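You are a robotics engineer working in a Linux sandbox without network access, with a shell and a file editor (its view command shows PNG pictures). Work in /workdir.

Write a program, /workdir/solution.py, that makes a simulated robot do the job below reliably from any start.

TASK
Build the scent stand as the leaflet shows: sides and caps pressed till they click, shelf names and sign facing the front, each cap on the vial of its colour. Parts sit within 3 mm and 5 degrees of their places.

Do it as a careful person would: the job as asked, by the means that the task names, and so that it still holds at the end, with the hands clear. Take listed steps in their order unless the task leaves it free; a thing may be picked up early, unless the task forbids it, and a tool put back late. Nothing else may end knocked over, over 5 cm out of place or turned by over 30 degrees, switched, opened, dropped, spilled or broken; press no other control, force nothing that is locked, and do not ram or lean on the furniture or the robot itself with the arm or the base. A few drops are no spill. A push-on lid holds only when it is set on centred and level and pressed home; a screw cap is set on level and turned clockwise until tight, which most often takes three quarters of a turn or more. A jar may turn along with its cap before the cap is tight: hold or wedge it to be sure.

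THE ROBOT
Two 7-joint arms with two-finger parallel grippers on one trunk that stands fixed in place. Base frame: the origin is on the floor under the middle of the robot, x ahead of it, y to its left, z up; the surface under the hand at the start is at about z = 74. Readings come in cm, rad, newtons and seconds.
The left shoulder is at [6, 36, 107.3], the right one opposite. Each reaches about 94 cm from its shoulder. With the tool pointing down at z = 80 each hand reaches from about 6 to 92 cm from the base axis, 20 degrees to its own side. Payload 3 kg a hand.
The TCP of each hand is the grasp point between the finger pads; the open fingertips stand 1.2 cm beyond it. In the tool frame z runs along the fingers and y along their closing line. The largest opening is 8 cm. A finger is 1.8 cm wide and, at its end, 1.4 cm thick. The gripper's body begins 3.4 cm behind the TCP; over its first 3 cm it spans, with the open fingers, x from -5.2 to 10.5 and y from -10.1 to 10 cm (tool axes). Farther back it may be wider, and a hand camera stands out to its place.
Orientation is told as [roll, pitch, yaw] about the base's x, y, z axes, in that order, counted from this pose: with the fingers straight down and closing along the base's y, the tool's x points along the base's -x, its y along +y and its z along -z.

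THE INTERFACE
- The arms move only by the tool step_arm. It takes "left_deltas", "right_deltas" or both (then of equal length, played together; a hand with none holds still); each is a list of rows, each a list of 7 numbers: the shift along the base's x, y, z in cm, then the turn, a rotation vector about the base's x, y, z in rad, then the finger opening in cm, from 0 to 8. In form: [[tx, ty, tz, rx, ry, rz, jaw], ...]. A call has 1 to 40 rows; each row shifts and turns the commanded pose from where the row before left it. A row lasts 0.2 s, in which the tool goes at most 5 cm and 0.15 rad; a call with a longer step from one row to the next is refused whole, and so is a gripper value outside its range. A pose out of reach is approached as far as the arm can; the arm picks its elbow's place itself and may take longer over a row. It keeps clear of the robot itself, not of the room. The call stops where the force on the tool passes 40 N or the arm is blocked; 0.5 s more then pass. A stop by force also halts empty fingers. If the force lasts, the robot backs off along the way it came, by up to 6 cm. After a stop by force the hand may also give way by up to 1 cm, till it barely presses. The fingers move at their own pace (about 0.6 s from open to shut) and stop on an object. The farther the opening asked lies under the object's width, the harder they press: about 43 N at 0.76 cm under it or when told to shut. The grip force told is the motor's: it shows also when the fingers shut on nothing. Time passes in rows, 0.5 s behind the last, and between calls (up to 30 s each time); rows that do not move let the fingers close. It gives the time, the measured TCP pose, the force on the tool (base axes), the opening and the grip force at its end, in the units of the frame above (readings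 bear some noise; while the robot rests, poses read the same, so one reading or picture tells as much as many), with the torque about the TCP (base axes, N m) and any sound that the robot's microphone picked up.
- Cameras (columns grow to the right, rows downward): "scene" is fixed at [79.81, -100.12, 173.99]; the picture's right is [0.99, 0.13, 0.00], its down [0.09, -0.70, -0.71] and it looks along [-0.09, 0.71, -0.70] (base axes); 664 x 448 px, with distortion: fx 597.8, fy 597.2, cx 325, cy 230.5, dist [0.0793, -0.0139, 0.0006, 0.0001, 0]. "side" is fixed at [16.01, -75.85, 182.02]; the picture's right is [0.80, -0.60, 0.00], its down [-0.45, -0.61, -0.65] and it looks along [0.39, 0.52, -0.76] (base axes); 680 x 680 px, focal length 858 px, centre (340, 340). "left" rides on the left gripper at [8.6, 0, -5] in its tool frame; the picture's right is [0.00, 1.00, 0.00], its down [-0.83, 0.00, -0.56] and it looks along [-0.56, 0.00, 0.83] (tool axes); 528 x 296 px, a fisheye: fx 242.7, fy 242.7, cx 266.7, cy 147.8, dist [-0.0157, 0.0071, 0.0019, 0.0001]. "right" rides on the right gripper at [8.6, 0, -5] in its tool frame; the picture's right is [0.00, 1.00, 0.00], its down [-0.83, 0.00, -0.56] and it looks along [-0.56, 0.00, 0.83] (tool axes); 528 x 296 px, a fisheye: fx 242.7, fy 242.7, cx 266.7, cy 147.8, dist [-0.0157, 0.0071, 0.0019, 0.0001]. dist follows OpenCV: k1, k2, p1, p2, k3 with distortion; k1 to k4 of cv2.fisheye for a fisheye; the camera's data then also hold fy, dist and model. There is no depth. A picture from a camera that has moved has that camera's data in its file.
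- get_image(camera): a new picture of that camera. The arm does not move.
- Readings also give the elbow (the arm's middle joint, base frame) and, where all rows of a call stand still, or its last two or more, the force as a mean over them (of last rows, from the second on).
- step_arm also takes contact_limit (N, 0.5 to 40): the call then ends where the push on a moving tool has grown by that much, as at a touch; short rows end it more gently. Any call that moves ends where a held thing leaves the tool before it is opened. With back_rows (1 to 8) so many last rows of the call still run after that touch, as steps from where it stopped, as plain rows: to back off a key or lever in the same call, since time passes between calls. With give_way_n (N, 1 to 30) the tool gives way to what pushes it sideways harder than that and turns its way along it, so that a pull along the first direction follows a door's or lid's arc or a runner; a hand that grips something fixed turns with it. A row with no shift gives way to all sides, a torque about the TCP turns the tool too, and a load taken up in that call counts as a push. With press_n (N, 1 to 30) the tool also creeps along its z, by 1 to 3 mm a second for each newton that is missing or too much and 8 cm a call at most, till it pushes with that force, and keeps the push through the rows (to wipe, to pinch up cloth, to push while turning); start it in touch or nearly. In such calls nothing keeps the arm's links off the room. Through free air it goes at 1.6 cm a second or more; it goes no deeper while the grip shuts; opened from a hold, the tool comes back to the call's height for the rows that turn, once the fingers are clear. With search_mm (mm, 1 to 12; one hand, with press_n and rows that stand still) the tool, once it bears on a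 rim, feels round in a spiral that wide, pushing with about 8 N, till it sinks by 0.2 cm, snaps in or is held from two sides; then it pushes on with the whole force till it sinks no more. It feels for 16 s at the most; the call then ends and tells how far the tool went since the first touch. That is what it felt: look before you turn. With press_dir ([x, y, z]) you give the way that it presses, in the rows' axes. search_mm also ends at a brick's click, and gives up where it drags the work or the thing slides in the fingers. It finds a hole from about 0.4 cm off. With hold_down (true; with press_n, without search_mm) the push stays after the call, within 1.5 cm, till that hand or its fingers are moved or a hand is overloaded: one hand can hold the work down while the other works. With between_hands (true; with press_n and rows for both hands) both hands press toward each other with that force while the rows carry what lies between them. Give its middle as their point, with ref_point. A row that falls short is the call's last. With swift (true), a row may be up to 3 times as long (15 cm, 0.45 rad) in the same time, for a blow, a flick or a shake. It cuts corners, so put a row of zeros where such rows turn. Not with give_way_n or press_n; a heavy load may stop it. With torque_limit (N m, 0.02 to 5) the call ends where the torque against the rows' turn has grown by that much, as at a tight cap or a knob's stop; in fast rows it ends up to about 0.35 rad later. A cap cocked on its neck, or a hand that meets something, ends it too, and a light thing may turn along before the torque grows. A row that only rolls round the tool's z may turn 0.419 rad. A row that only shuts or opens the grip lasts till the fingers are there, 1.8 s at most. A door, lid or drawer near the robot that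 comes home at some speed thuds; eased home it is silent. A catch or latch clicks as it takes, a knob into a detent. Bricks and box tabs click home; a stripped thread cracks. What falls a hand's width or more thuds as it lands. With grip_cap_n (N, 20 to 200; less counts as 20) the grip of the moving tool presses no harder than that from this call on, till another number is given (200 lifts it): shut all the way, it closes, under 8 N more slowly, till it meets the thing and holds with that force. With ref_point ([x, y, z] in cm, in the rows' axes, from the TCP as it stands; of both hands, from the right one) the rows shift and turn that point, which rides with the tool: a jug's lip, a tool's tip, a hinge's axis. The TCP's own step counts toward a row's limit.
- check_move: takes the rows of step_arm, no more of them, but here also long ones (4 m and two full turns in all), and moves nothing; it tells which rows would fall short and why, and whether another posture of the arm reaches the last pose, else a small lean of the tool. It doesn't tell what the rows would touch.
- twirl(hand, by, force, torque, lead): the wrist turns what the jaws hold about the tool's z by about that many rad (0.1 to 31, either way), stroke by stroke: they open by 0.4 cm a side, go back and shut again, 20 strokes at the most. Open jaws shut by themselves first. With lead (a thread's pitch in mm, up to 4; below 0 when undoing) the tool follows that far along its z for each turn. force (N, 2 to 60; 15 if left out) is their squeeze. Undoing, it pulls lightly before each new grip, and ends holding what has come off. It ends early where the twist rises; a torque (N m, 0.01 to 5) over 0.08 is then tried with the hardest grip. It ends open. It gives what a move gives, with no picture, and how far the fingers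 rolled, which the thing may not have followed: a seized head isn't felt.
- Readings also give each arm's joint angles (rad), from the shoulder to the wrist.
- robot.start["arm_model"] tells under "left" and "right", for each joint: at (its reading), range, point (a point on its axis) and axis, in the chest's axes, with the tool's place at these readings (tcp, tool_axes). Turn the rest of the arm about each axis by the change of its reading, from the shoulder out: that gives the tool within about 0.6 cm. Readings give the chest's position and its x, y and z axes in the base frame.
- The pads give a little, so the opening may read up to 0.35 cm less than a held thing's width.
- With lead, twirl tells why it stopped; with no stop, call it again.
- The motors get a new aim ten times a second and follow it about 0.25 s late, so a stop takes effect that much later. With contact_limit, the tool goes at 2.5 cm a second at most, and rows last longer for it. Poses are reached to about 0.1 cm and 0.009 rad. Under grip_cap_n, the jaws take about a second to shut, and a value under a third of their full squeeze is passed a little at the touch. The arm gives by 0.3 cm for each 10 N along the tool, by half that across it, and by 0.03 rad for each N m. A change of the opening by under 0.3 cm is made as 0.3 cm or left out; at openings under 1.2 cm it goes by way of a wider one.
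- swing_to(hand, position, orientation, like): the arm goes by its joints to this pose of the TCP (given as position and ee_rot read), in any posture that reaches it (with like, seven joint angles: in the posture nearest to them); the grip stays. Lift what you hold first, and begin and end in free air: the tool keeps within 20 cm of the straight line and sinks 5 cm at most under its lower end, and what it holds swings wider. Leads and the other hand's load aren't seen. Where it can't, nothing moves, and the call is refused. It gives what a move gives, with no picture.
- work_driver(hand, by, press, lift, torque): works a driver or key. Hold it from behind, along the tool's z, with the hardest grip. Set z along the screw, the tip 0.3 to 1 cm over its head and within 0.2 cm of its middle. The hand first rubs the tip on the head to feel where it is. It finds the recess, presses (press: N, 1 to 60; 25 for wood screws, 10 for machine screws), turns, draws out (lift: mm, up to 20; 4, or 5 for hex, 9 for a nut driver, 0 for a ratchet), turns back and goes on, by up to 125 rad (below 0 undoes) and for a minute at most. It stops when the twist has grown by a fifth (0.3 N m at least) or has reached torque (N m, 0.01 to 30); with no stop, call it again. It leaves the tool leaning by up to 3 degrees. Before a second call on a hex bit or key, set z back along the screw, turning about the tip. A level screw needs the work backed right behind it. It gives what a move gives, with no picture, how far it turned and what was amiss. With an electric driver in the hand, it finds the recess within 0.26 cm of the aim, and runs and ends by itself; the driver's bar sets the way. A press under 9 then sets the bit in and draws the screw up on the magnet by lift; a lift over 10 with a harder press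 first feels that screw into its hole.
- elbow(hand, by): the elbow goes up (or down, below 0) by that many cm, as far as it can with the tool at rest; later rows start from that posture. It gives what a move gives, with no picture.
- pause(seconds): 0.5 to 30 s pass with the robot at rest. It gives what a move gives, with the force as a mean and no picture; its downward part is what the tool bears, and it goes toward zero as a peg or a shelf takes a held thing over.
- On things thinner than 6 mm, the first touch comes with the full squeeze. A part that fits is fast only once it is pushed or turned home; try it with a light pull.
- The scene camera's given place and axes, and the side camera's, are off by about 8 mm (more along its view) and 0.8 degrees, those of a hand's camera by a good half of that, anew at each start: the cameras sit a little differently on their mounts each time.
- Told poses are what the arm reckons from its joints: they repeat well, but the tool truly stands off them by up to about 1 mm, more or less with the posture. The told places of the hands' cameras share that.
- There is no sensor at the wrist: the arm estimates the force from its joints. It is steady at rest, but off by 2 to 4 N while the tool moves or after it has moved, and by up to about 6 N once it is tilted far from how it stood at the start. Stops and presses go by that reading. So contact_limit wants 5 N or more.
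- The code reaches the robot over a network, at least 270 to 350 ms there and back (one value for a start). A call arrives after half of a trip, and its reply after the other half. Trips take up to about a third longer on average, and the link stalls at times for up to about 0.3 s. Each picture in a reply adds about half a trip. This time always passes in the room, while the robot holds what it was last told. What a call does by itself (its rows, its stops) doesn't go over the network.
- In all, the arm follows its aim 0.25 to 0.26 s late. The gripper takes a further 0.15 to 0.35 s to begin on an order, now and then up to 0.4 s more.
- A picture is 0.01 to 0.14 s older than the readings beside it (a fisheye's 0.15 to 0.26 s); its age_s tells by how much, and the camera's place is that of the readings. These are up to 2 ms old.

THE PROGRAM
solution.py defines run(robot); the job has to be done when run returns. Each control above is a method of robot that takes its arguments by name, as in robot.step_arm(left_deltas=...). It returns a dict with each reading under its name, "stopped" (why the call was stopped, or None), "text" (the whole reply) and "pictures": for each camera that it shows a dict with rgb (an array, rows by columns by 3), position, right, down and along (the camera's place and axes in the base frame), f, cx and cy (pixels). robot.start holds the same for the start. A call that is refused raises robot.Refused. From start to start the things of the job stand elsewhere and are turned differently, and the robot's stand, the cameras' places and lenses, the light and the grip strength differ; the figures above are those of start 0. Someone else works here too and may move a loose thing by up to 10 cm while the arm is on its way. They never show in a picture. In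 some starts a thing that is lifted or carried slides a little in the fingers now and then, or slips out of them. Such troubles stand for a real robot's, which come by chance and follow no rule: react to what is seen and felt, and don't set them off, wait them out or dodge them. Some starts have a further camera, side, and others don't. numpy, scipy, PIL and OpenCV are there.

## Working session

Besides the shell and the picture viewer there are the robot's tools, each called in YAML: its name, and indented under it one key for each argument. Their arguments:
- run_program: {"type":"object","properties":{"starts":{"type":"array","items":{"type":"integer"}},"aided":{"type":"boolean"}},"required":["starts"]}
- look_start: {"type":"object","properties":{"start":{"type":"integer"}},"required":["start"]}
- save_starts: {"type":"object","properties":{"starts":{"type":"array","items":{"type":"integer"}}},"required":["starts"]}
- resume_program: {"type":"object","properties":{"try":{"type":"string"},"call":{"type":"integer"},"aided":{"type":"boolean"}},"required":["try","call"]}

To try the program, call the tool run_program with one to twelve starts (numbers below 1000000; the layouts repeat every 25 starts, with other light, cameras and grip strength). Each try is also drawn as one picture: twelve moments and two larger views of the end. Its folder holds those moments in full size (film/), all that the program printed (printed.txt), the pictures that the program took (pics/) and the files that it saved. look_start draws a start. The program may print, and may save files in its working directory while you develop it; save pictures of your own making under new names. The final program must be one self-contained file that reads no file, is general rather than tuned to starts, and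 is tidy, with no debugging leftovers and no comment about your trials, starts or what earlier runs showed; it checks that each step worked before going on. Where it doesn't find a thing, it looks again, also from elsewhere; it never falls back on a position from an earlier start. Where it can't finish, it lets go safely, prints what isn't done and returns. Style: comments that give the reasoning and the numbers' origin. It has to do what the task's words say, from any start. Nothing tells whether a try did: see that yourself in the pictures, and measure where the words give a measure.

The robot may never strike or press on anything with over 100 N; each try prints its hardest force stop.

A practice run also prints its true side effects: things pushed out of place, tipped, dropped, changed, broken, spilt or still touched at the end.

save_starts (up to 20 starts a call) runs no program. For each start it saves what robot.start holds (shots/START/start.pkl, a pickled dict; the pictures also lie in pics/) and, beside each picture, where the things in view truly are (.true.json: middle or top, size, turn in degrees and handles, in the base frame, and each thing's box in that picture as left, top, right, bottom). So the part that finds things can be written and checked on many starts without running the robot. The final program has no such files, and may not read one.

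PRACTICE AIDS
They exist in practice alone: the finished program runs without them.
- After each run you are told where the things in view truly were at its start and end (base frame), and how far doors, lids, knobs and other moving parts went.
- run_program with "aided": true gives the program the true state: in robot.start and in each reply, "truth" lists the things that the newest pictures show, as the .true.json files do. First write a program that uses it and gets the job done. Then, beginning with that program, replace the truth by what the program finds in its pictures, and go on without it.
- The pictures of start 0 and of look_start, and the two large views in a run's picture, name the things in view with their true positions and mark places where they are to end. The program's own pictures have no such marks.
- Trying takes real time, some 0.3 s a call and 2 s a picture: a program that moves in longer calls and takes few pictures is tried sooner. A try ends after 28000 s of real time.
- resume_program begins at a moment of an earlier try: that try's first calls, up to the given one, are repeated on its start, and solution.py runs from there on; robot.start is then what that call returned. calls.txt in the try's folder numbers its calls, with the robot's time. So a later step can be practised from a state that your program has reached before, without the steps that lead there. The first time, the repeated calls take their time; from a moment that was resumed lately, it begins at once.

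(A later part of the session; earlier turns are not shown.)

```bash
cd /workdir && cat src/30_sight.py src/35_finder.py
```

```text
# ---------------------------------------------------------------------------
# Sight: pictures of the hand cameras, and fitting the parts' edges to them
# ---------------------------------------------------------------------------

# Tones of the parts, measured against the table's so that light and colour cast drop out: ranges of
# hue (degrees in the plane of log red/green and log blue/green), saturation (the distance in that
# plane) and log brightness.
TONES = {'red': ((-14, 10), (0.5, 2.0), (-2.0, 0.4)),
         'orange': ((-55, -21), (0.5, 1.6), (-1.9, 0.4)),
         'yellow': ((-98, -70), (0.45, 2.0), (-1.7, 0.7)),
         'green': ((-168, -112), (0.22, 1.5), (-2.1, 0.4)),
         'blue': ((102, 152), (0.28, 1.3), (-2.0, 0.4)),
         'purple': ((45, 85), (0.28, 1.3), (-1.9, 0.5)),
         'pink': ((0, 43), (0.16, 0.6), (-1.0, 0.8)),
         'brown': ((-46, -15), (0.17, 0.62), (-1.7, 0.0)),
         'beech': ((-72, -47), (0.17, 0.85), (-1.4, 0.6)),
         'glass': ((-45, 12), (0.25, 1.1), (-4.0, -1.2)),
         'cream': ((-200, 200), (-1, 0.22), (0.12, 2.0)),
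         'black': ((-200, 200), (-1, 0.2), (-4.0, -0.42))}  # facing up it mirrors the ceiling, and is only dark grey
TONE_BLUR = (8, 0.1, 0.12)  # the ranges fade out over this much

# All that the arms reach of the table.
AREA = np.array([[18.0, -66.0], [104.0, 66.0]])


def hue_of(tone):
    """A tone's direction in (log red/green, log blue/green, log brightness)."""
    return about('z', np.mean(TONES[tone][0]))[:, 0]


def plane(area, z, step):
    """A grid of points over an area, at one height."""
    x, y = np.meshgrid(*(np.arange(low, high + 1e-6, step) for low, high in area.T), indexing='ij')
    return np.stack([x, y, z + 0 * x], axis=-1)


def unhidden(eye, points, things):
    """Which points are seen from `eye` past all the things."""
    seen = np.ones(len(points), bool)
    sights = unit(points - eye)
    for thing in things:
        toward, into = thing.middle - eye, inverse(thing.pose)
        near = seen & (toward @ toward - np.maximum(sights @ toward, 0) ** 2 < thing.shape.radius ** 2)
        if near.any():
            seen[near] = ~thing.shape.hides(apply(into, eye), apply(into, points[near]))
    return seen


class View:
    """One picture of a hand camera."""

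    FIELD = 250  # px from the centre; beyond it the fisheye's picture darkens

    def __init__(self, arm, picture, tool, opening):
        self.arm, self.tool = arm, tool
        self.wobble = np.eye(4)  # error of this one reading of the arm's pose
        self.focal = np.array([picture['f'], picture['fy']])
        self.centre = np.array([picture['cx'], picture['cy']])
        self.distortion = [*picture['dist'][::-1], 1]
        self.rgb = cv2.GaussianBlur(picture['rgb'].astype(np.float32), (0, 0), 0.5)
        self.size = np.array(self.rgb.shape[1::-1])
        self.usable = np.zeros(self.rgb.shape[:2], np.uint8)
        cv2.circle(self.usable, tuple(int(c) for c in self.size // 2), self.FIELD, 1, -1)
        self.usable[:4] = self.usable[-4:] = 0
        for low, high in finger_boxes(opening):
            self.paint(self.usable, apply(tool, lattice(np.subtract(low, 0.1), np.add(high, 0.1), 1)), 0)
        self.likenesses = {}

    @property
    def camera(self):
        return self.tool @ self.arm.told_mount @ self.arm.mount @ self.wobble

    def project(self, points):
        local = apply(inverse(self.camera), points)
        radial = np.hypot(local[..., 0], local[..., 1]) + 1e-9
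        angle = np.minimum(np.arctan2(radial, local[..., 2]), 1.4)  # beyond this all is out of the picture
        scale = angle * np.polyval(self.distortion, angle ** 2) / radial
        return local[..., :2] * scale[..., None] * self.focal + self.centre

    def paint(self, image, points, value):
        """Fill the outline that a convex set of points has in the picture."""
        cv2.fillConvexPoly(image, cv2.convexHull(np.round(self.project(points)).astype(np.int32)), value)

    def covered(self, things):
        mask = np.zeros_like(self.usable)
        for thing in things:
            for corners in thing.shape.hulls:
                self.paint(mask, apply(thing.pose, corners), 1)
        return mask

    def at(self, image, pixels):
        """Values of an image at the nearest pixels; its border stands for all outside."""
        columns, rows = np.moveaxis(np.clip(np.round(pixels), 0, self.size - 1).astype(int), -1, 0)
        return image[rows, columns]

    @cached_property
    def logs(self):
        """Log red/green, log blue/green and log brightness; 10 levels are added to calm the dark."""
        red, green, blue = np.moveaxis(np.log(self.rgb + 10), 2, 0)
        return np.dstack([red - green, blue - green, np.log(self.rgb.mean(axis=2) + 10)])

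    @cached_property
    def tones(self):
        """Hue, saturation and brightness of each pixel, against the table's.

        The table is the commonest of the nearly grey colours.  Its brightness is taken locally, for the shadows.
        """
        inside = np.zeros_like(self.usable)
        self.paint(inside, plane(AREA * (1, 0.75) + [[12, 0], [-12, 0]], TABLE, 4).reshape(-1, 3), 1)
        inside &= self.usable
        chroma, bright = self.logs[..., :2], self.logs[..., 2]
        counts, reds, blues = np.histogram2d(*chroma[(inside > 0) & (bright > 4)].T, (24, 32), [[-0.12, 0.12], [-0.3, 0.02]])
        red, blue = np.unravel_index(ndimage.gaussian_filter(counts, 1.5).argmax(), counts.shape)
        chroma = chroma - np.float32([reds[red:red + 2].mean(), blues[blue:blue + 2].mean()])
        saturation = np.linalg.norm(chroma, axis=2)
        table = np.float32(inside * (saturation < 0.05) * (bright > 3.8)) + 1e-6
        usual = np.average(bright, weights=table)
        local = (cv2.blur(table * bright, (91, 91)) + 0.02 * usual) / (cv2.blur(table, (91, 91)) + 0.02)
        return np.degrees(np.arctan2(chroma[..., 1], chroma[..., 0])), saturation, bright - local

    @cached_property
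    def plain(self):
        """Pixels that are grey and even, like the bare table."""
        _, saturation, bright = self.tones
        spread = cv2.morphologyEx(cv2.GaussianBlur(bright, (0, 0), 0.8), cv2.MORPH_GRADIENT, np.ones((5, 5), np.uint8))
        return (cv2.blur(saturation, (3, 3)) < 0.08) & (spread < 0.2) & (bright > -0.9)

    def likeness(self, tone):
        """How well each pixel has one of the TONES, from 0 to 1."""
        if tone not in self.likenesses:
            self.likenesses[tone] = np.prod([np.clip(0.5 + np.minimum(value - low, high - value) / blur, 0, 1)
                                             for value, (low, high), blur in zip(self.tones, TONES[tone], TONE_BLUR)], axis=0)
        return self.likenesses[tone]

    def shows(self, points, things):
        """Which points are in the picture, with neither the fingers nor one of the things before them."""
        shown = self.at(self.usable, self.project(points)) > 0
        shown[shown] = unhidden(self.camera[:3, 3], points[shown], things)
        return shown

    def edge_samples(self, things):
        """Points on the things' visible edges that have no parallel edge so near that the two would blur.

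        Gives the points, the edges' normals in the picture, and the index of each point's thing.
        """
        parts = []
        for index, thing in enumerate(things):
            points, tangents, numbers = thing.shape.outline(apply(inverse(thing.pose), self.camera[:3, 3]))
            parts.append((apply(thing.pose, points), tangents @ thing.pose[:3, :3].T, numbers + 1000 * index))
        points, tangents, numbers = (np.concatenate(part) for part in zip(*parts))
        shown = self.shows(points, things)
        points, tangents, numbers = points[shown], tangents[shown], numbers[shown]
        pixels = self.project(points)
        normals = unit(self.project(points + 0.01 * tangents) - pixels)[:, ::-1] * (-1, 1)
        first, second = cKDTree(pixels).query_pairs(6, output_type='ndarray').T
        close = ((numbers[first] != numbers[second])
                 & (np.abs((normals[first] * normals[second]).sum(axis=1)) > 0.8)
                 & (np.abs(((pixels[first] - pixels[second]) * normals[first]).sum(axis=1)) < 2.5))
        alone = np.ones(len(points), bool)
        alone[first[close]] = alone[second[close]] = False
        return points[alone], normals[alone], numbers[alone] // 1000

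    def edge_offsets(self, points, normals, reach):
        """How far along its normal the picture's edge lies from each point (px), and a weight from 0 to 1."""
        steps = np.arange(-reach - 1.5, reach + 1.51, 0.5)
        line = self.project(points)[:, None] + normals[:, None] * steps[:, None]
        profile = 0
        for aside in (-1, 0, 1):
            where = (line + aside * normals[:, None, ::-1] * (-1, 1)).astype(np.float32)
            profile = profile + cv2.remap(self.rgb, where[..., 0], where[..., 1], cv2.INTER_CUBIC) / 3
        slope, steps = np.linalg.norm(profile[:, 4:] - profile[:, :-4], axis=2) / 2, steps[3:-3]
        before, here, after = slope[:, :-2], slope[:, 1:-1], slope[:, 2:]
        peaks = here * (here >= before) * (here > after)
        best = np.arange(len(points)), np.argmax(peaks * np.exp(-(steps / reach) ** 2), axis=1)
        between = 0.25 * (before - after) / np.minimum(before - 2 * here + after, -1e-6)
        # Grain gives slopes of up to 3 levels a pixel; a clear edge has 15 or more.
        return (steps + np.clip(between, -0.5, 0.5))[best], np.clip((peaks[best] - 3) / 12, 0, 1)

    def pull(self, points, normals):
        """How each point's picture moves along its normal as the point moves along x, y and z (px/cm)."""
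        moved = self.project(points[:, None] + 0.01 * np.eye(3)) - self.project(points)[:, None]
        return (moved * normals[:, None]).sum(axis=2) / 0.01


def twist(values):
    return pose(values[:3], turn(values[3:]))


def leverage(pull, points, frame):
    """Change of the edge offsets with the shift and turn of a frame that carries the points."""
    return np.c_[pull @ frame[:3, :3], np.cross(points - frame[:3, 3], pull) @ frame[:3, :3]]


class Body:
    """Things that move as one in a fit, and how far they may: shifts (cm) and turns (rad) in a frame."""

    def __init__(self, things, slack, frame=None):
        self.things, self.slack = things, np.array(slack, float)
        self.frame = pose(things[0].middle) if frame is None else frame
        self.moved = np.zeros(6)
        self.support = self.samples = 0  # share of the edge samples that met an edge, and their number
        self.weakest = 0                 # that share among the edges that pin it down in its least sure direction

    def move(self, values):
        motion = self.frame @ twist(values) @ inverse(self.frame)
        for thing in self.things:
            thing.pose = motion @ thing.pose
        self.frame, self.moved = motion @ self.frame, self.moved + values

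    def rate(self, met, change):
        """A plank that has moved along its length still meets most edges, so each direction is rated too."""
        self.samples, self.support = len(met), met.sum() / max(len(met), 1)
        across = unit(change[:, :3]) @ np.array([turn(UP * angle)[0] for angle in np.radians(range(0, 180, 10))]).T
        self.weakest = ((met @ across ** 2 + 1) / ((across ** 2).sum(axis=0) + 1)).min()


MOUNT_SLACK = np.repeat([0.5, 0.01], 3)     # as the robot's description gives it
WOBBLE_SLACK = np.repeat([0.04, 0.0015], 3)


def as_values(matrix):
    return np.r_[matrix[:3, 3], turn_between(np.eye(4), matrix)]


def fit(views, bodies, things, reaches, calibrate=False):
    """Move the bodies till their edges lie on the pictures' edges.

    `things` are all that may be in view.  Each round looks for edges within one of `reaches` (px).
    With `calibrate`, the cameras' mounts are fitted too.
    """
    arms = list({view.arm: None for view in views}) if calibrate else []
    wobbling = views if len(views) > 1 else []
    slack = np.concatenate([body.slack for body in bodies] + [MOUNT_SLACK] * len(arms) + [WOBBLE_SLACK] * len(wobbling))
    block = {item: slice(6 * k, 6 * k + 6) for k, item in enumerate(bodies + arms + wobbling)}
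    owner = np.array([next((k for k, body in enumerate(bodies) if thing in body.things), -1) for thing in things])
    for reach in reaches:
        rows = []
        for view in views:
            points, normals, index = view.edge_samples(things)
            points, normals, owners = (values[owner[index] >= 0] for values in (points, normals, owner[index]))
            if not len(points):
                continue
            pull = view.pull(points, normals)
            change = np.zeros((len(points), len(slack)))
            for k in np.unique(owners):
                change[owners == k, block[bodies[k]]] = leverage(pull[owners == k], points[owners == k], bodies[k].frame)
            for item in {view, view.arm} & block.keys():
                change[:, block[item]] = -leverage(pull, points, view.camera)
            rows.append((change, *view.edge_offsets(points, normals, reach), owners))
        if not rows:
            return
        change, offsets, strengths, owners = (np.concatenate(part) for part in zip(*rows))
        gone = np.concatenate([body.moved for body in bodies] + [as_values(arm.mount) for arm in arms]
                              + [as_values(view.wobble) for view in wobbling])
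        step = np.zeros(len(slack))
        for _ in range(5):  # least squares, reweighted so that stray edges count for little
            errors = offsets - change @ step
            weighted = change.T * (strengths / (1 + (errors / (0.3 * reach)) ** 2) ** 2)
            step = np.linalg.solve(weighted @ change + np.diag(slack ** -2), weighted @ offsets - gone / slack ** 2)
        for k, body in enumerate(bodies):
            body.move(step[block[body]])
            body.rate(((np.abs(errors) < 1) & (strengths > 0.1))[owners == k], change[owners == k, block[body]])
        for arm in arms:
            arm.mount = arm.mount @ twist(step[block[arm]])
        for view in wobbling:
            view.wobble = view.wobble @ twist(step[block[view]])


# ---------------------------------------------------------------------------
# Finding the parts
# ---------------------------------------------------------------------------

class Room:
    """What the pictures show besides the kit: where the table is, and what else stands on it."""

    HEIGHTS = np.arange(1.5, 21, 1.5)  # above the table; higher up the gripper is clear of all

    def __init__(self, views):
        self.grid = plane(AREA, TABLE, 1)
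        votes = np.array([self.votes(view, view.plain, self.grid) for view in views]).sum(axis=0)
        patches, _ = ndimage.label(ndimage.binary_opening(votes[0] > 0.55 * votes[1], np.ones((3, 3))))
        largest = patches == np.argmax(np.bincount(patches.ravel())[1:]) + 1
        table = np.zeros(largest.shape, np.uint8)
        cv2.fillConvexPoly(table, cv2.convexHull(np.argwhere(largest)[:, ::-1].astype(np.int32)), 1)
        table = np.maximum.accumulate(table, axis=0)  # things hide its back, which is out of reach
        self.inland = ndimage.distance_transform_edt(np.pad(table, ((1, 0), (0, 0))))[1:]
        self.cells = self.grid[self.inland > 5][:, None] + self.HEIGHTS[:, None] * UP
        self.counts = np.zeros((2, *self.cells.shape[:2]), int)
        self.clutter = self.grid[..., 2].copy()  # height of what is not of the kit

    @staticmethod
    def votes(view, mask, points):
        pixels = view.project(points)
        seen = view.at(view.usable, pixels) > 0
        return np.array([seen & (view.at(mask, pixels) > 0), seen])

    def over_table(self, points, margin=2):
        cells = np.clip(np.round(points[..., :2] - AREA[0]).astype(int), 0, np.array(self.inland.shape) - 1)
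        return self.inland[cells[..., 0], cells[..., 1]] > margin

    def table_in(self, view):
        """The pixels that look toward the table; beyond its edge are the dark floor and the robot."""
        mask = np.zeros_like(view.usable)
        view.paint(mask, self.grid[self.inland > 1], 1)
        return mask & view.usable

    def carve(self, views, things):
        """Space is empty where the bare table or a part of the kit is seen through it."""
        for view in views:
            kit = cv2.dilate(view.covered(things), np.ones((7, 7)))
            clear = cv2.morphologyEx(kit | view.plain, cv2.MORPH_CLOSE, np.ones((3, 3)))
            self.counts += self.votes(view, cv2.erode(clear, np.ones((5, 5))), self.cells)
        clear, seen = self.counts
        filled = (seen > 0) & (clear < np.minimum(2, 0.5 * seen))
        filled = np.minimum.accumulate(filled, axis=1)  # nothing floats
        self.clutter[self.inland > 5] = TABLE + (filled * self.HEIGHTS).max(axis=1)


ON_TABLE = (1.0, 1.0, 0.005, 0.0005, 0.0005, 0.1)  # slack of a thing that rests flat
ANY_WAY = (1.0, 1.0, 1.0, 0.2, 0.2, 0.2)


class Tint:
    """For each cell of a space, how much it has a shape's colour in the views.

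    Every point inside a solid has its colour from wherever it is seen, and points around it do not.
    """

    STEP = 0.5
    TRIALS = 24000  # enough that several land within 25 degrees of any pose
    CLIMBERS, ROUNDS, GUESSES = 300, 14, 10

    def __init__(self, shape, views, room, others, area, heights):
        self.shape, self.random = shape, np.random.default_rng(0)
        levels = np.arange(min(heights), max(heights), self.STEP) + self.STEP / 2
        self.grid = np.stack([plane(area, z, self.STEP) for z in levels], axis=2)
        alike = [other for other in others if other.shape.tone == shape.tone]
        total, seen = 0, 0.5
        for view in views:
            image = np.max([view.likeness(tone) * (1 if tone == shape.tone else 0.5) for tone in set(shape.tones)], axis=0)
            pixels = view.project(self.grid)
            usable = view.at(room.table_in(view) > view.covered(alike), pixels)
            total, seen = total + usable * view.at(image, pixels), seen + usable
        self.values = total / seen * room.over_table(self.grid)
        probes = self.random.uniform(shape.low - 2, shape.high + 2, (20000, 3))
        distances, count = shape.distance(probes), int(40 + 6 * shape.radius)
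        self.inside, self.around = probes[distances < 0][:count], probes[(distances > 0.5) & (distances < 1.8)][:count]

    def match(self, poses):
        inside, around = (ndimage.map_coordinates(self.values, ((carried(poses, points) - self.grid[0, 0, 0]) / self.STEP).T,
                                                  order=1, mode='grid-constant').mean(axis=0) for points in (self.inside, self.around))
        return inside - 0.8 * around

    def shaken(self, poses, shift, swing, freedom):
        """The poses, each moved at random about the shape's middle, in the ways that `freedom` allows."""
        steps = self.random.normal(size=(len(poses), 6)) * np.repeat([shift, swing], 3) * freedom
        middles = poses[:, :3, :3] @ self.shape.middle + poses[:, :3, 3]
        poses = poses.copy()
        poses[:, :3, :3] = Rotation.from_rotvec(steps[:, 3:]).as_matrix() @ poses[:, :3, :3]
        poses[:, :3, 3] = middles + steps[:, :3] - poses[:, :3, :3] @ self.shape.middle
        return poses

    def trials(self, rest, freedom):
        """Random poses that each have a point of the shape on a tinted cell."""
        poses = self.shaken(np.tile(rest, (self.TRIALS, 1, 1)), 0, 10, freedom)
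        weights = self.values.ravel() ** 4 + 1e-12
        cells = self.random.choice(self.grid.reshape(-1, 3), self.TRIALS, p=weights / weights.sum())
        anchors = np.einsum('nij,nj->ni', poses[:, :3, :3], self.random.choice(self.inside, self.TRIALS))
        poses[:, :3, 3] += (cells - anchors - poses[:, :3, 3]) * freedom[:3]
        return poses

    def guesses(self, rest):
        """The best few distinct poses: moved level from `rest`, or if that is None, lying in any way.

        The best trials climb by ever smaller random steps.  Each neighbourhood has only so many climbers and
        guesses, so that one large patch of colour, like the white leaflet, does not take all places.
        """
        freedom, share = (np.ones(6), 5) if rest is None else (np.array([1, 1, 0, 0, 0, 1]), 2)
        poses = self.trials(pose() if rest is None else rest, freedom)
        poses = poses[np.argsort(-self.match(poses))]
        _, squares = np.unique(carried(poses, [self.shape.middle])[:, 0, :2] // (2 + self.shape.radius / 2),
                               axis=0, return_inverse=True)
        chosen = np.concatenate([np.flatnonzero(squares == square)[:6 * share] for square in np.unique(squares)])
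        poses = poses[np.sort(chosen)[:self.CLIMBERS]]
        for size in np.geomspace(1, 0.12, self.ROUNDS):
            shift = size * min(1.2, 0.3 * self.shape.radius)
            brood = np.array([poses] + [self.shaken(poses, shift, 0.25 * size, freedom) for _ in range(10)])
            matches = self.match(brood.reshape(-1, 4, 4)).reshape(len(brood), -1)
            poses, matches = brood[matches.argmax(axis=0), np.arange(len(poses))], matches.max(axis=0)
        kept = []
        for guess in poses[np.argsort(-matches)][:np.sum(matches > max(0.05, 0.3 * matches.max()))]:
            gaps = [self.shape.distance(apply(inverse(other) @ guess, self.inside)) for other in kept]
            if (len(kept) < self.GUESSES and sum(gap.min() < 0 for gap in gaps) < share
                    and all(gap.max() > 0.06 * self.shape.radius + 0.3 for gap in gaps)):
                kept.append(guess)
        return kept


def colour_match(thing, views, things):
    """The share of a thing's visible skin that has its colour."""
    shape = thing.shape
    coloured = shape.tones == shape.tone
    points, normals = apply(thing.pose, shape.skin[coloured]), shape.normals[coloured] @ thing.pose[:3, :3].T
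    total, weights = 0, 1e-6
    for view in views:
        toward = view.camera[:3, 3] - points
        facing = (unit(toward) * normals).sum(axis=1)
        shown = facing > 0.3
        shown[shown] = view.shows(points[shown], things)
        # Each point counts by its size in the picture; tops count most, as they have the best light.
        weight = facing / (toward ** 2).sum(axis=1) * (1 + 3 * np.maximum(normals[:, 2], 0))
        total += weight[shown] @ view.at(view.likeness(shape.tone), view.project(points[shown]))
        weights += weight[shown].sum()
    return total / weights


def shown_share(thing, views, things):
    """The largest share of a thing's skin that one of the views shows; a free view shows about half."""
    skin = apply(thing.pose, thing.shape.skin + 0.05 * thing.shape.normals)
    return max(view.shows(skin, things).mean() for view in views)


def neighbours(thing, others):
    return [other for other in others
            if np.linalg.norm(other.middle - thing.middle) < other.shape.radius + thing.shape.radius + 1]


def overlap(thing, others):
    """Whether a thing lies inside the table or one of the others, by more than a fit could be off.

    The shapes have no holes, so a part may reach some way into what bears it or what it bears.
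    """
    core = apply(thing.pose, thing.shape.skin - 0.35 * thing.shape.normals)
    for other in neighbours(thing, others):
        fitted = {bearer.name for bearer in thing.bearers + other.bearers} & {thing.name, other.name}
        if (other.shape.distance(apply(inverse(other.pose), core)) < -0.2).mean() > (0.45 if fitted else 0.08):
            return True
    return apply(thing.pose, thing.shape.skin)[:, 2].min() < TABLE - 0.4


def steady(thing, others):
    """Whether a thing's middle lies over the points where it touches the table or the others."""
    skin = apply(thing.pose, thing.shape.skin)
    borne = skin[:, 2] < TABLE + 0.45
    for other in neighbours(thing, others):
        borne |= other.shape.distance(apply(inverse(other.pose), skin)) < 0.5
    footprint = np.float32(skin[borne, :2])
    return borne.any() and cv2.pointPolygonTest(cv2.convexHull(footprint), tuple(skin.mean(axis=0)[:2]), True) > -0.3


def flips(thing, axes='xyz'):
    """A thing's pose, and that pose turned over about each of its own axes: the outline hardly changes."""
    middle = pose(thing.shape.skin.mean(axis=0))
    axes = [] if thing.kind == 'side' else set(axes) & set('x' if thing.round else 'xyz')
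    return [thing.pose] + [thing.pose @ middle @ pose(axes=about(axis, 180)) @ inverse(middle) for axis in sorted(axes)]


def quality(thing, views, others, slack, reaches=(8, 5, 3)):
    """Fit a thing to the views, and tell how well its edges and colour bear its pose out, from 0 to 1."""
    body, things = Body([thing], slack), others + [thing]
    fit(views, [body], things, reaches)
    if overlap(thing, others):
        return 0
    return body.support * body.samples / (body.samples + 8) * np.sqrt(colour_match(thing, views, things))


def search(thing, views, room, others, area, rest):
    """Where a thing is, if it stands as in `rest` but for a level move: the best quality, and the pose."""
    tint = Tint(thing.shape, views, room, others, area, apply(rest, thing.shape.skin)[:, 2])
    trials = [thing.at(guess) for guess in tint.guesses(rest)]
    return best_of([(quality(trial, views, others, ON_TABLE), trial.pose) for trial in trials])


def search_fallen(thing, views, room, others, area, hints):
    """The same for a thing that may lie in any way.  The poses in `hints` are tried too."""
    turns = [np.eye(3), about('x', -90)] + [about('y', 90), about('y', -90)] * (thing.kind == 'side')
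    finds = [search(thing, views, room, others, area, resting(thing.shape, axes)) for axes in turns]
    guesses = Tint(thing.shape, views, room, others, area, (TABLE, TABLE + 20)).guesses(None) + hints
    for trial in map(thing.at, guesses):
        # Six unknowns fit anything a little better than three.  What looks unsteady may lean on something unknown.
        finds.append((quality(trial, views, others, ANY_WAY) * (0.9 if steady(trial, others) else 0.45), trial.pose))
    if thing.kind == 'vial':  # its colour alone hardly tells its ends apart
        for trial in [thing.at(flips(thing.at(find[1]))[1]) for find in sorted(finds, key=lambda find: -find[0])[:2] if find[0]]:
            finds.append((0.9 * quality(trial, views, others, ANY_WAY) * steady(trial, others), trial.pose))
    return best_of(finds)


def mark_evidence(thing, views, things):
    """Above 0 if a thing's mark is where its pose puts it, below 0 if that face is blank; a good view counts 1."""
    normal, ink, blank, colour = thing.shape.mark
    evidence = 0
    for view in views:
        toward = view.camera[:3, 3] - apply(thing.pose, ink.mean(axis=0))
        sharpness = unit(toward) @ thing.pose[:3, :3] @ normal * view.focal[0] / np.linalg.norm(toward)  # px/cm
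        patches = [apply(thing.pose, points) for points in (ink, blank)]
        shown = [view.shows(points, things) for points in patches]
        if sharpness > 2 and min(part.mean() for part in shown) > 0.6:
            image = cv2.blur(view.logs @ np.float32(colour), (2, 2))
            inked, plain = (np.median(view.at(image, view.project(points[part]))) for points, part in zip(patches, shown))
            # A blank face gives up to 0.1, a mark from 0.27 on.
            evidence += np.clip((inked - plain - 0.18) / 0.12, -1, 1) * min(sharpness / 4.5, 1.3) ** 2
    return evidence


HELD_SLACK = (0.04, 0.03, 0.5, 0.01, 0.03, 0.015)  # flat pads let a thing slide down, and swing about the closing line


def held_pose(thing, view, others):
    """Where a thing truly is in the fingers that see it, and the share of its edges that bear this out.

    It may have slid between the pads, so the fit starts from many such slides.  The pose that it had
    is preferred a little, and kept unless the fit moves the thing by more than its own error.
    """
    trials = []
    level = unit(np.cross(view.tool[:3, 1], UP - 0.01 * view.tool[:3, 2]))
    frame = pose(view.tool[:3, 3], np.c_[level, view.tool[:3, 1], np.cross(level, view.tool[:3, 1])])
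    swings = (0,) if thing.kind == 'cap' else (0, -0.1, 0.1, -0.2, 0.2)  # a cap is held by its middle
    for drop, swing in itertools.product((0, 0.4, 0.8, 1.2, 1.8), swings):
        trial = thing.at(frame @ twist([0, 0, -drop, 0, swing, 0]) @ inverse(frame) @ thing.pose)
        body = Body([trial], HELD_SLACK, frame)
        fit([view], [body], others + [trial], (9, 5, 3))
        gone = np.linalg.norm(apply(trial.pose, thing.shape.skin) - apply(thing.pose, thing.shape.skin), axis=1).mean()
        merit = (body.support + body.weakest) / 2 * body.samples / (body.samples + 5) - 0.25 * np.sqrt(gone)
        trials.append((merit, (trial.pose if gone > 0.3 else thing.pose, body.support)))
    return best_of(trials)[1]
```

```bash
cd /workdir && cat src/50_arm.py
```

```text
# ---------------------------------------------------------------------------
# The arms
# ---------------------------------------------------------------------------

class Trouble(Exception):
    """A step did not work; the message says how."""


class Link:
    """The robot, with its latest readings."""

    def __init__(self, robot):
        self.robot = robot
        self.readings = robot.start
        self.clicks = 0  # how many replies have told of one

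    def call(self, control, **arguments):
        try:
            self.readings = getattr(self.robot, control)(**arguments)
        except self.robot.Refused as refusal:
            raise Trouble(f'the robot refused a move ({refusal})')
        self.clicks += any(line.startswith('heard') and 'snap' in line for line in self.readings['text'].splitlines())
        return self.readings


# The distance from shoulder to wrist (cm); the tool's roll on the last joint (rad); how far the tool is bent
# under the forearm (0 to 1); and the forearm's frame: at the wrist, x along it, y along the wrist's hinge.
Posture = namedtuple('Posture', 'span roll crook forearm')


class Arm:
    """One arm: what it can reach, and straight moves of its tool."""

    ROW_SHIFT, ROW_TURN = 4.5, 0.14  # per row; the robot allows 5 cm and 0.15 rad
    ROWS = 40                        # per call
    STRAY, SWAY = 1.1, 0.25          # rad; how far aside the elbow may get on a long way, and once it was lifted
    TOUCH = 7.0                      # N; the force estimate is off by up to 4 N while the arm moves

    def __init__(self, link, side):
        self.link, self.side = link, side
        self.sign = 1 if side == 'left' else -1
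        # High above the table and beyond the other hand's reach.  Nearer the trunk the upper arm would lean
        # back, and coming forward from there the shoulder may wind up against its stop.
        self.parking = pose((58, 68 * self.sign, 112), tool_axes(0))
        self.aim, self.jaw = self.pose, 8.0  # as last commanded
        self.load = self.hold = self.grip = None  # what the hand holds, its pose in the tool frame, and the Grip
        self.strained = False                # whether a push has left the commanded pose off the tool's
        start = link.robot.start
        picture = start['pictures'][side]
        axes = Rotation.from_matrix(np.c_[picture['right'], picture['down'], picture['along']]).as_matrix()
        self.told_mount = inverse(self.pose) @ pose(picture['position'], axes)
        self.sight = unit(self.told_mount[:3, 2] - 0.1 * self.told_mount[:3, 1])  # a little away from the fingers
        self.mount = np.eye(4)  # where the camera truly sits, seen from its told place
        model = start['arm_model'][side]
        points, axes = np.array(model['point']), np.array(model['axis'])
        self.usual_joints = model['at']
        self.shoulder = points[0] + start['chest position']
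        self.upper = np.linalg.norm(points[3] - points[0])
        self.fore = np.linalg.norm(points[4] - points[3])
        # The forearm's roll axis passes the elbow at an angle.
        self.fore_skew = np.arccos(abs(unit(points[4] - points[3]) @ axes[4]))
        told = np.array(model['tool_axes'])
        hand = told @ (np.array(model['tcp']) - points[4])  # from the wrist to the TCP, in tool axes
        self.hand_length, self.hand_offset = hand[2], np.hypot(*hand[:2])
        # The roll is the angle, about the tool's z, from the wrist's offset to the tool's -x.
        roll = np.arctan2(hand[1], -hand[0])
        sense = np.sign(axes[6] @ told[2])
        self.roll_range = np.sort(roll + sense * (np.array(model['range'][6]) - model['at'][6]))

    def reading(self, name):
        return self.link.readings[f'{self.side}_{name}']

    @property
    def pose(self):
        return pose(self.reading('position'), Rotation.from_euler('xyz', self.reading('ee_rot')).as_matrix() @ FINGERS_DOWN)

    def posture(self, poses, swivel=0.0):
        """The posture for each of an array of tool poses, with the elbow up, or swung aside by `swivel` (rad)."""
        x, y, z, tcp = (poses[..., :3, k] for k in range(4))
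        along = unit(tcp - self.shoulder) - 0.3 * UP
        for _ in range(6):  # the wrist's place and the forearm's direction depend on each other
            offset = unit(along - z * (along * z).sum(axis=-1, keepdims=True))
            wrist = tcp - self.hand_length * z - self.hand_offset * offset
            span = np.linalg.norm(wrist - self.shoulder, axis=-1, keepdims=True)
            outward = (wrist - self.shoulder) / span
            upward = unit(UP - outward * outward[..., 2:])
            upward = upward * np.cos(swivel) + np.cross(upward, outward) * np.sin(swivel)
            droop = np.arccos(np.clip((span ** 2 + self.fore ** 2 - self.upper ** 2) / (2 * span * self.fore), -1, 1))
            along = outward * np.cos(droop + self.fore_skew) - upward * np.sin(droop + self.fore_skew)
        roll = np.arctan2((offset * y).sum(axis=-1), -(offset * x).sum(axis=-1))
        middle = self.roll_range.mean()
        roll = middle + (roll - middle + np.pi) % (2 * np.pi) - np.pi
        beside = np.cross(upward, outward)
        crook = (z * np.cross(beside, along)).sum(axis=-1) + 0.4 * np.abs((z * beside).sum(axis=-1))
        hinge, forearm = unit(np.cross(along, z)), poses.copy()
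        forearm[..., :3, :] = np.stack([along, hinge, np.cross(along, hinge), wrist], axis=-1)
        return Posture(span[..., 0], roll, crook, forearm)

    def forearm_points(self, poses, swivel):
        """Points of the forearm for each of an array of tool poses, with the elbow up and to either side."""
        return np.hstack([carried(self.posture(poses, aside).forearm, FOREARM_POINTS) for aside in (-swivel, 0, swivel)])

    def ease(self, poses):
        """How well each tool pose is within the arm's range: below 0 it is not, from 1 on with ease."""
        posture = self.posture(poses)
        to_stop = np.minimum(posture.roll - self.roll_range[0], self.roll_range[1] - posture.roll)
        to_other = np.min([np.linalg.norm((own - other * np.array([1, -1, 1]))[..., :2], axis=-1)
                           for own in (poses[..., :3, 3], posture.forearm[..., :3, 3])
                           for other in (self.shoulder, self.parking[:3, 3])], axis=0)
        return np.min([(self.upper + self.fore - posture.span - 0.6) / 3,  # a stretched arm is neither accurate nor fast
                       (posture.span - 27) / 8,                            # nor can it fold up further
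                       (to_stop - 0.1) / 0.3,
                       (to_other - 27) / 3,                                # two half grippers, and the robot's own margin
                       (posture.crook - 0.2) / 0.2], axis=0)               # a wrist that gets straight flips over

    def way(self, start, end):
        """Poses along the straight way between two, as a function of the fraction gone, and the turn on it.

        The tool rolls the way round that keeps the last joint off its stops.
        """
        swing = swing_between(start[:3, 2], end[:3, 2])
        rest = (turn(swing) @ start[:3, :3]).T @ end[:3, :3]
        spin = np.arctan2(rest[1, 0], rest[0, 0])

        def at(fraction):
            axes = turn(swing * fraction) @ start[:3, :3] @ turn(UP * spin * fraction)
            return pose(start[:3, 3] + fraction * (end[:3, 3] - start[:3, 3]), axes)

        rolls = self.posture(np.array([at(fraction) for fraction in np.linspace(0, 1, 9)])).roll
        spin += rolls[-1] - np.unwrap(rolls)[-1]
        return at, np.hypot(np.linalg.norm(swing), spin)

    def rows_to(self, waypoints, pace):
        """Rows that take the commanded pose through the waypoints, easing in and out."""
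        legs, start = [], self.aim
        for end in waypoints:
            at, angle = self.way(start, end)
            length = np.linalg.norm(end[:3, 3] - start[:3, 3])
            if length > 0.02 or angle > 0.001:
                legs.append((at, max(length / (pace * self.ROW_SHIFT), angle / self.ROW_TURN)))
                start = end
        poses = [self.aim]
        for at, length in legs:
            count = int(np.ceil(length)) + (length > 2)
            weights = np.ones(count)
            if length > 2:
                weights[[0, -1]] = 0.5
            poses += [at(fraction) for fraction in np.cumsum(weights) / weights.sum()]
        return [[*(end[:3, 3] - start[:3, 3]), *turn_between(start, end), self.jaw]
                for start, end in zip(poses, poses[1:])], poses[1:]

    def step(self, rows, **options):
        rows = [[float(value) for value in row] for row in rows]
        reply = self.link.call('step_arm', **{self.side + '_deltas': rows}, **options)
        if reply['stopped']:
            self.aim = self.pose
        return reply

    def go(self, *waypoints, pace=1.0, **options):
        """Move through the waypoints; return why the robot stopped short, or None."""
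        rows, poses = self.rows_to(waypoints, pace)
        for first in range(0, len(rows), self.ROWS):
            stopped = self.step(rows[first:first + self.ROWS], **options)['stopped']
            if stopped:
                return stopped
            self.aim = poses[min(first + self.ROWS, len(rows)) - 1]
            # Out of reach is no stop to the robot.  A light touch bends the arm by less than this.
            if np.linalg.norm(self.pose[:3, 3] - self.aim[:3, 3]) > 0.8 or np.linalg.norm(turn_between(self.aim, self.pose)) > 0.07:
                self.aim, self.strained = self.pose, True
                return 'fell short'
        return None

    def feel(self, goal):
        """Move till the tool touches something.  At 1.3 cm/s the jolt of a hard touch stays well under 40 N."""
        self.go(goal, pace=0.06, contact_limit=self.TOUCH)

    def take_bearings(self):
        """In free air the tool is where it was told to be, so its reading corrects what the rows have summed up.

        A single reading is off by the 0.1 cm and 0.009 rad to which poses are reached: it counts by half.
        """
        shift, swing = self.pose[:3, 3] - self.aim[:3, 3], turn_between(self.aim, self.pose)
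        share = 0.5 if np.linalg.norm(shift) < 0.2 and np.linalg.norm(swing) < 0.015 else 1
        self.aim = pose(self.aim[:3, 3] + share * shift, turn(share * swing) @ self.aim[:3, :3])

    def check_load(self, stopped=False):
        """Fingers that shut further than the pads give have lost their load, or caught it where it is thinner."""
        if stopped:  # they may not have had the time yet
            self.set_jaw(0)
        if self.reading('opening') < self.grip.width - 0.8:
            thing, self.grip = self.load, self.grip._replace(width=self.set_jaw(0))
            if self.grip.width > 0.4:
                raise Trouble(f'the {thing.name} has shifted in the fingers')
            self.load = None
            raise Trouble(f'the {thing.name} slipped out of the fingers')

    def set_jaw(self, *openings):
        """Bring the fingers to each opening in turn, and give the one that they come to."""
        self.jaw = openings[-1]
        self.step([[0] * 6 + [opening] for opening in openings])
        return self.reading('opening')

    def press(self, force, rows, **options):
        """Push straight down with a force (N) for some rows."""
        self.strained = True
        self.step([[0] * 6 + [self.jaw]] * rows, press_n=force, press_dir=[0, 0, -1], **options)

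    def swing(self, goal, like):
        """Go by the joints, in the posture nearest to the joint angles `like`."""
        angles = Rotation.from_matrix(goal[:3, :3] @ FINGERS_DOWN).as_euler('xyz')
        stopped = self.link.call('swing_to', hand=self.side, position=goal[:3, 3].tolist(),
                                 orientation=angles.tolist(), like=list(like))['stopped']
        self.aim, self.strained = self.pose if stopped else goal, False

    def relax(self):
        """A push leaves the commanded pose up to 2 cm beyond the tool's: command the pose that it has."""
        if self.strained:
            self.swing(shifted(self.pose, 0.1 * UP), self.reading('joint angles'))

    def lift_elbow(self):
        """Rows leave the elbow wherever the joints have least to do, but the plans count on it being up."""
        beside = unit(np.cross(UP, self.posture(self.aim).forearm[:3, 3] - self.shoulder))
        if abs((self.reading('elbow') - self.shoulder) @ beside) > 5:  # cm; at a usual span, this is the SWAY
            with suppress(Trouble):
                self.link.call('elbow', hand=self.side, by=self.upper)

    def way_out(self, tool):
        """Poses that draw the tool away from the other hand: back, and then off to its own side."""
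        return np.array([shifted(backed(tool, 10), (0, self.sign * aside, 0)) for aside in (0, 5, 10, 15, 20)])

    def looking(self, eye, heading, lean):
        """The tool pose that puts the hand camera at `eye`."""
        axes = tool_axes(heading, lean)
        return pose(eye - axes @ self.told_mount[:3, 3], axes)
```

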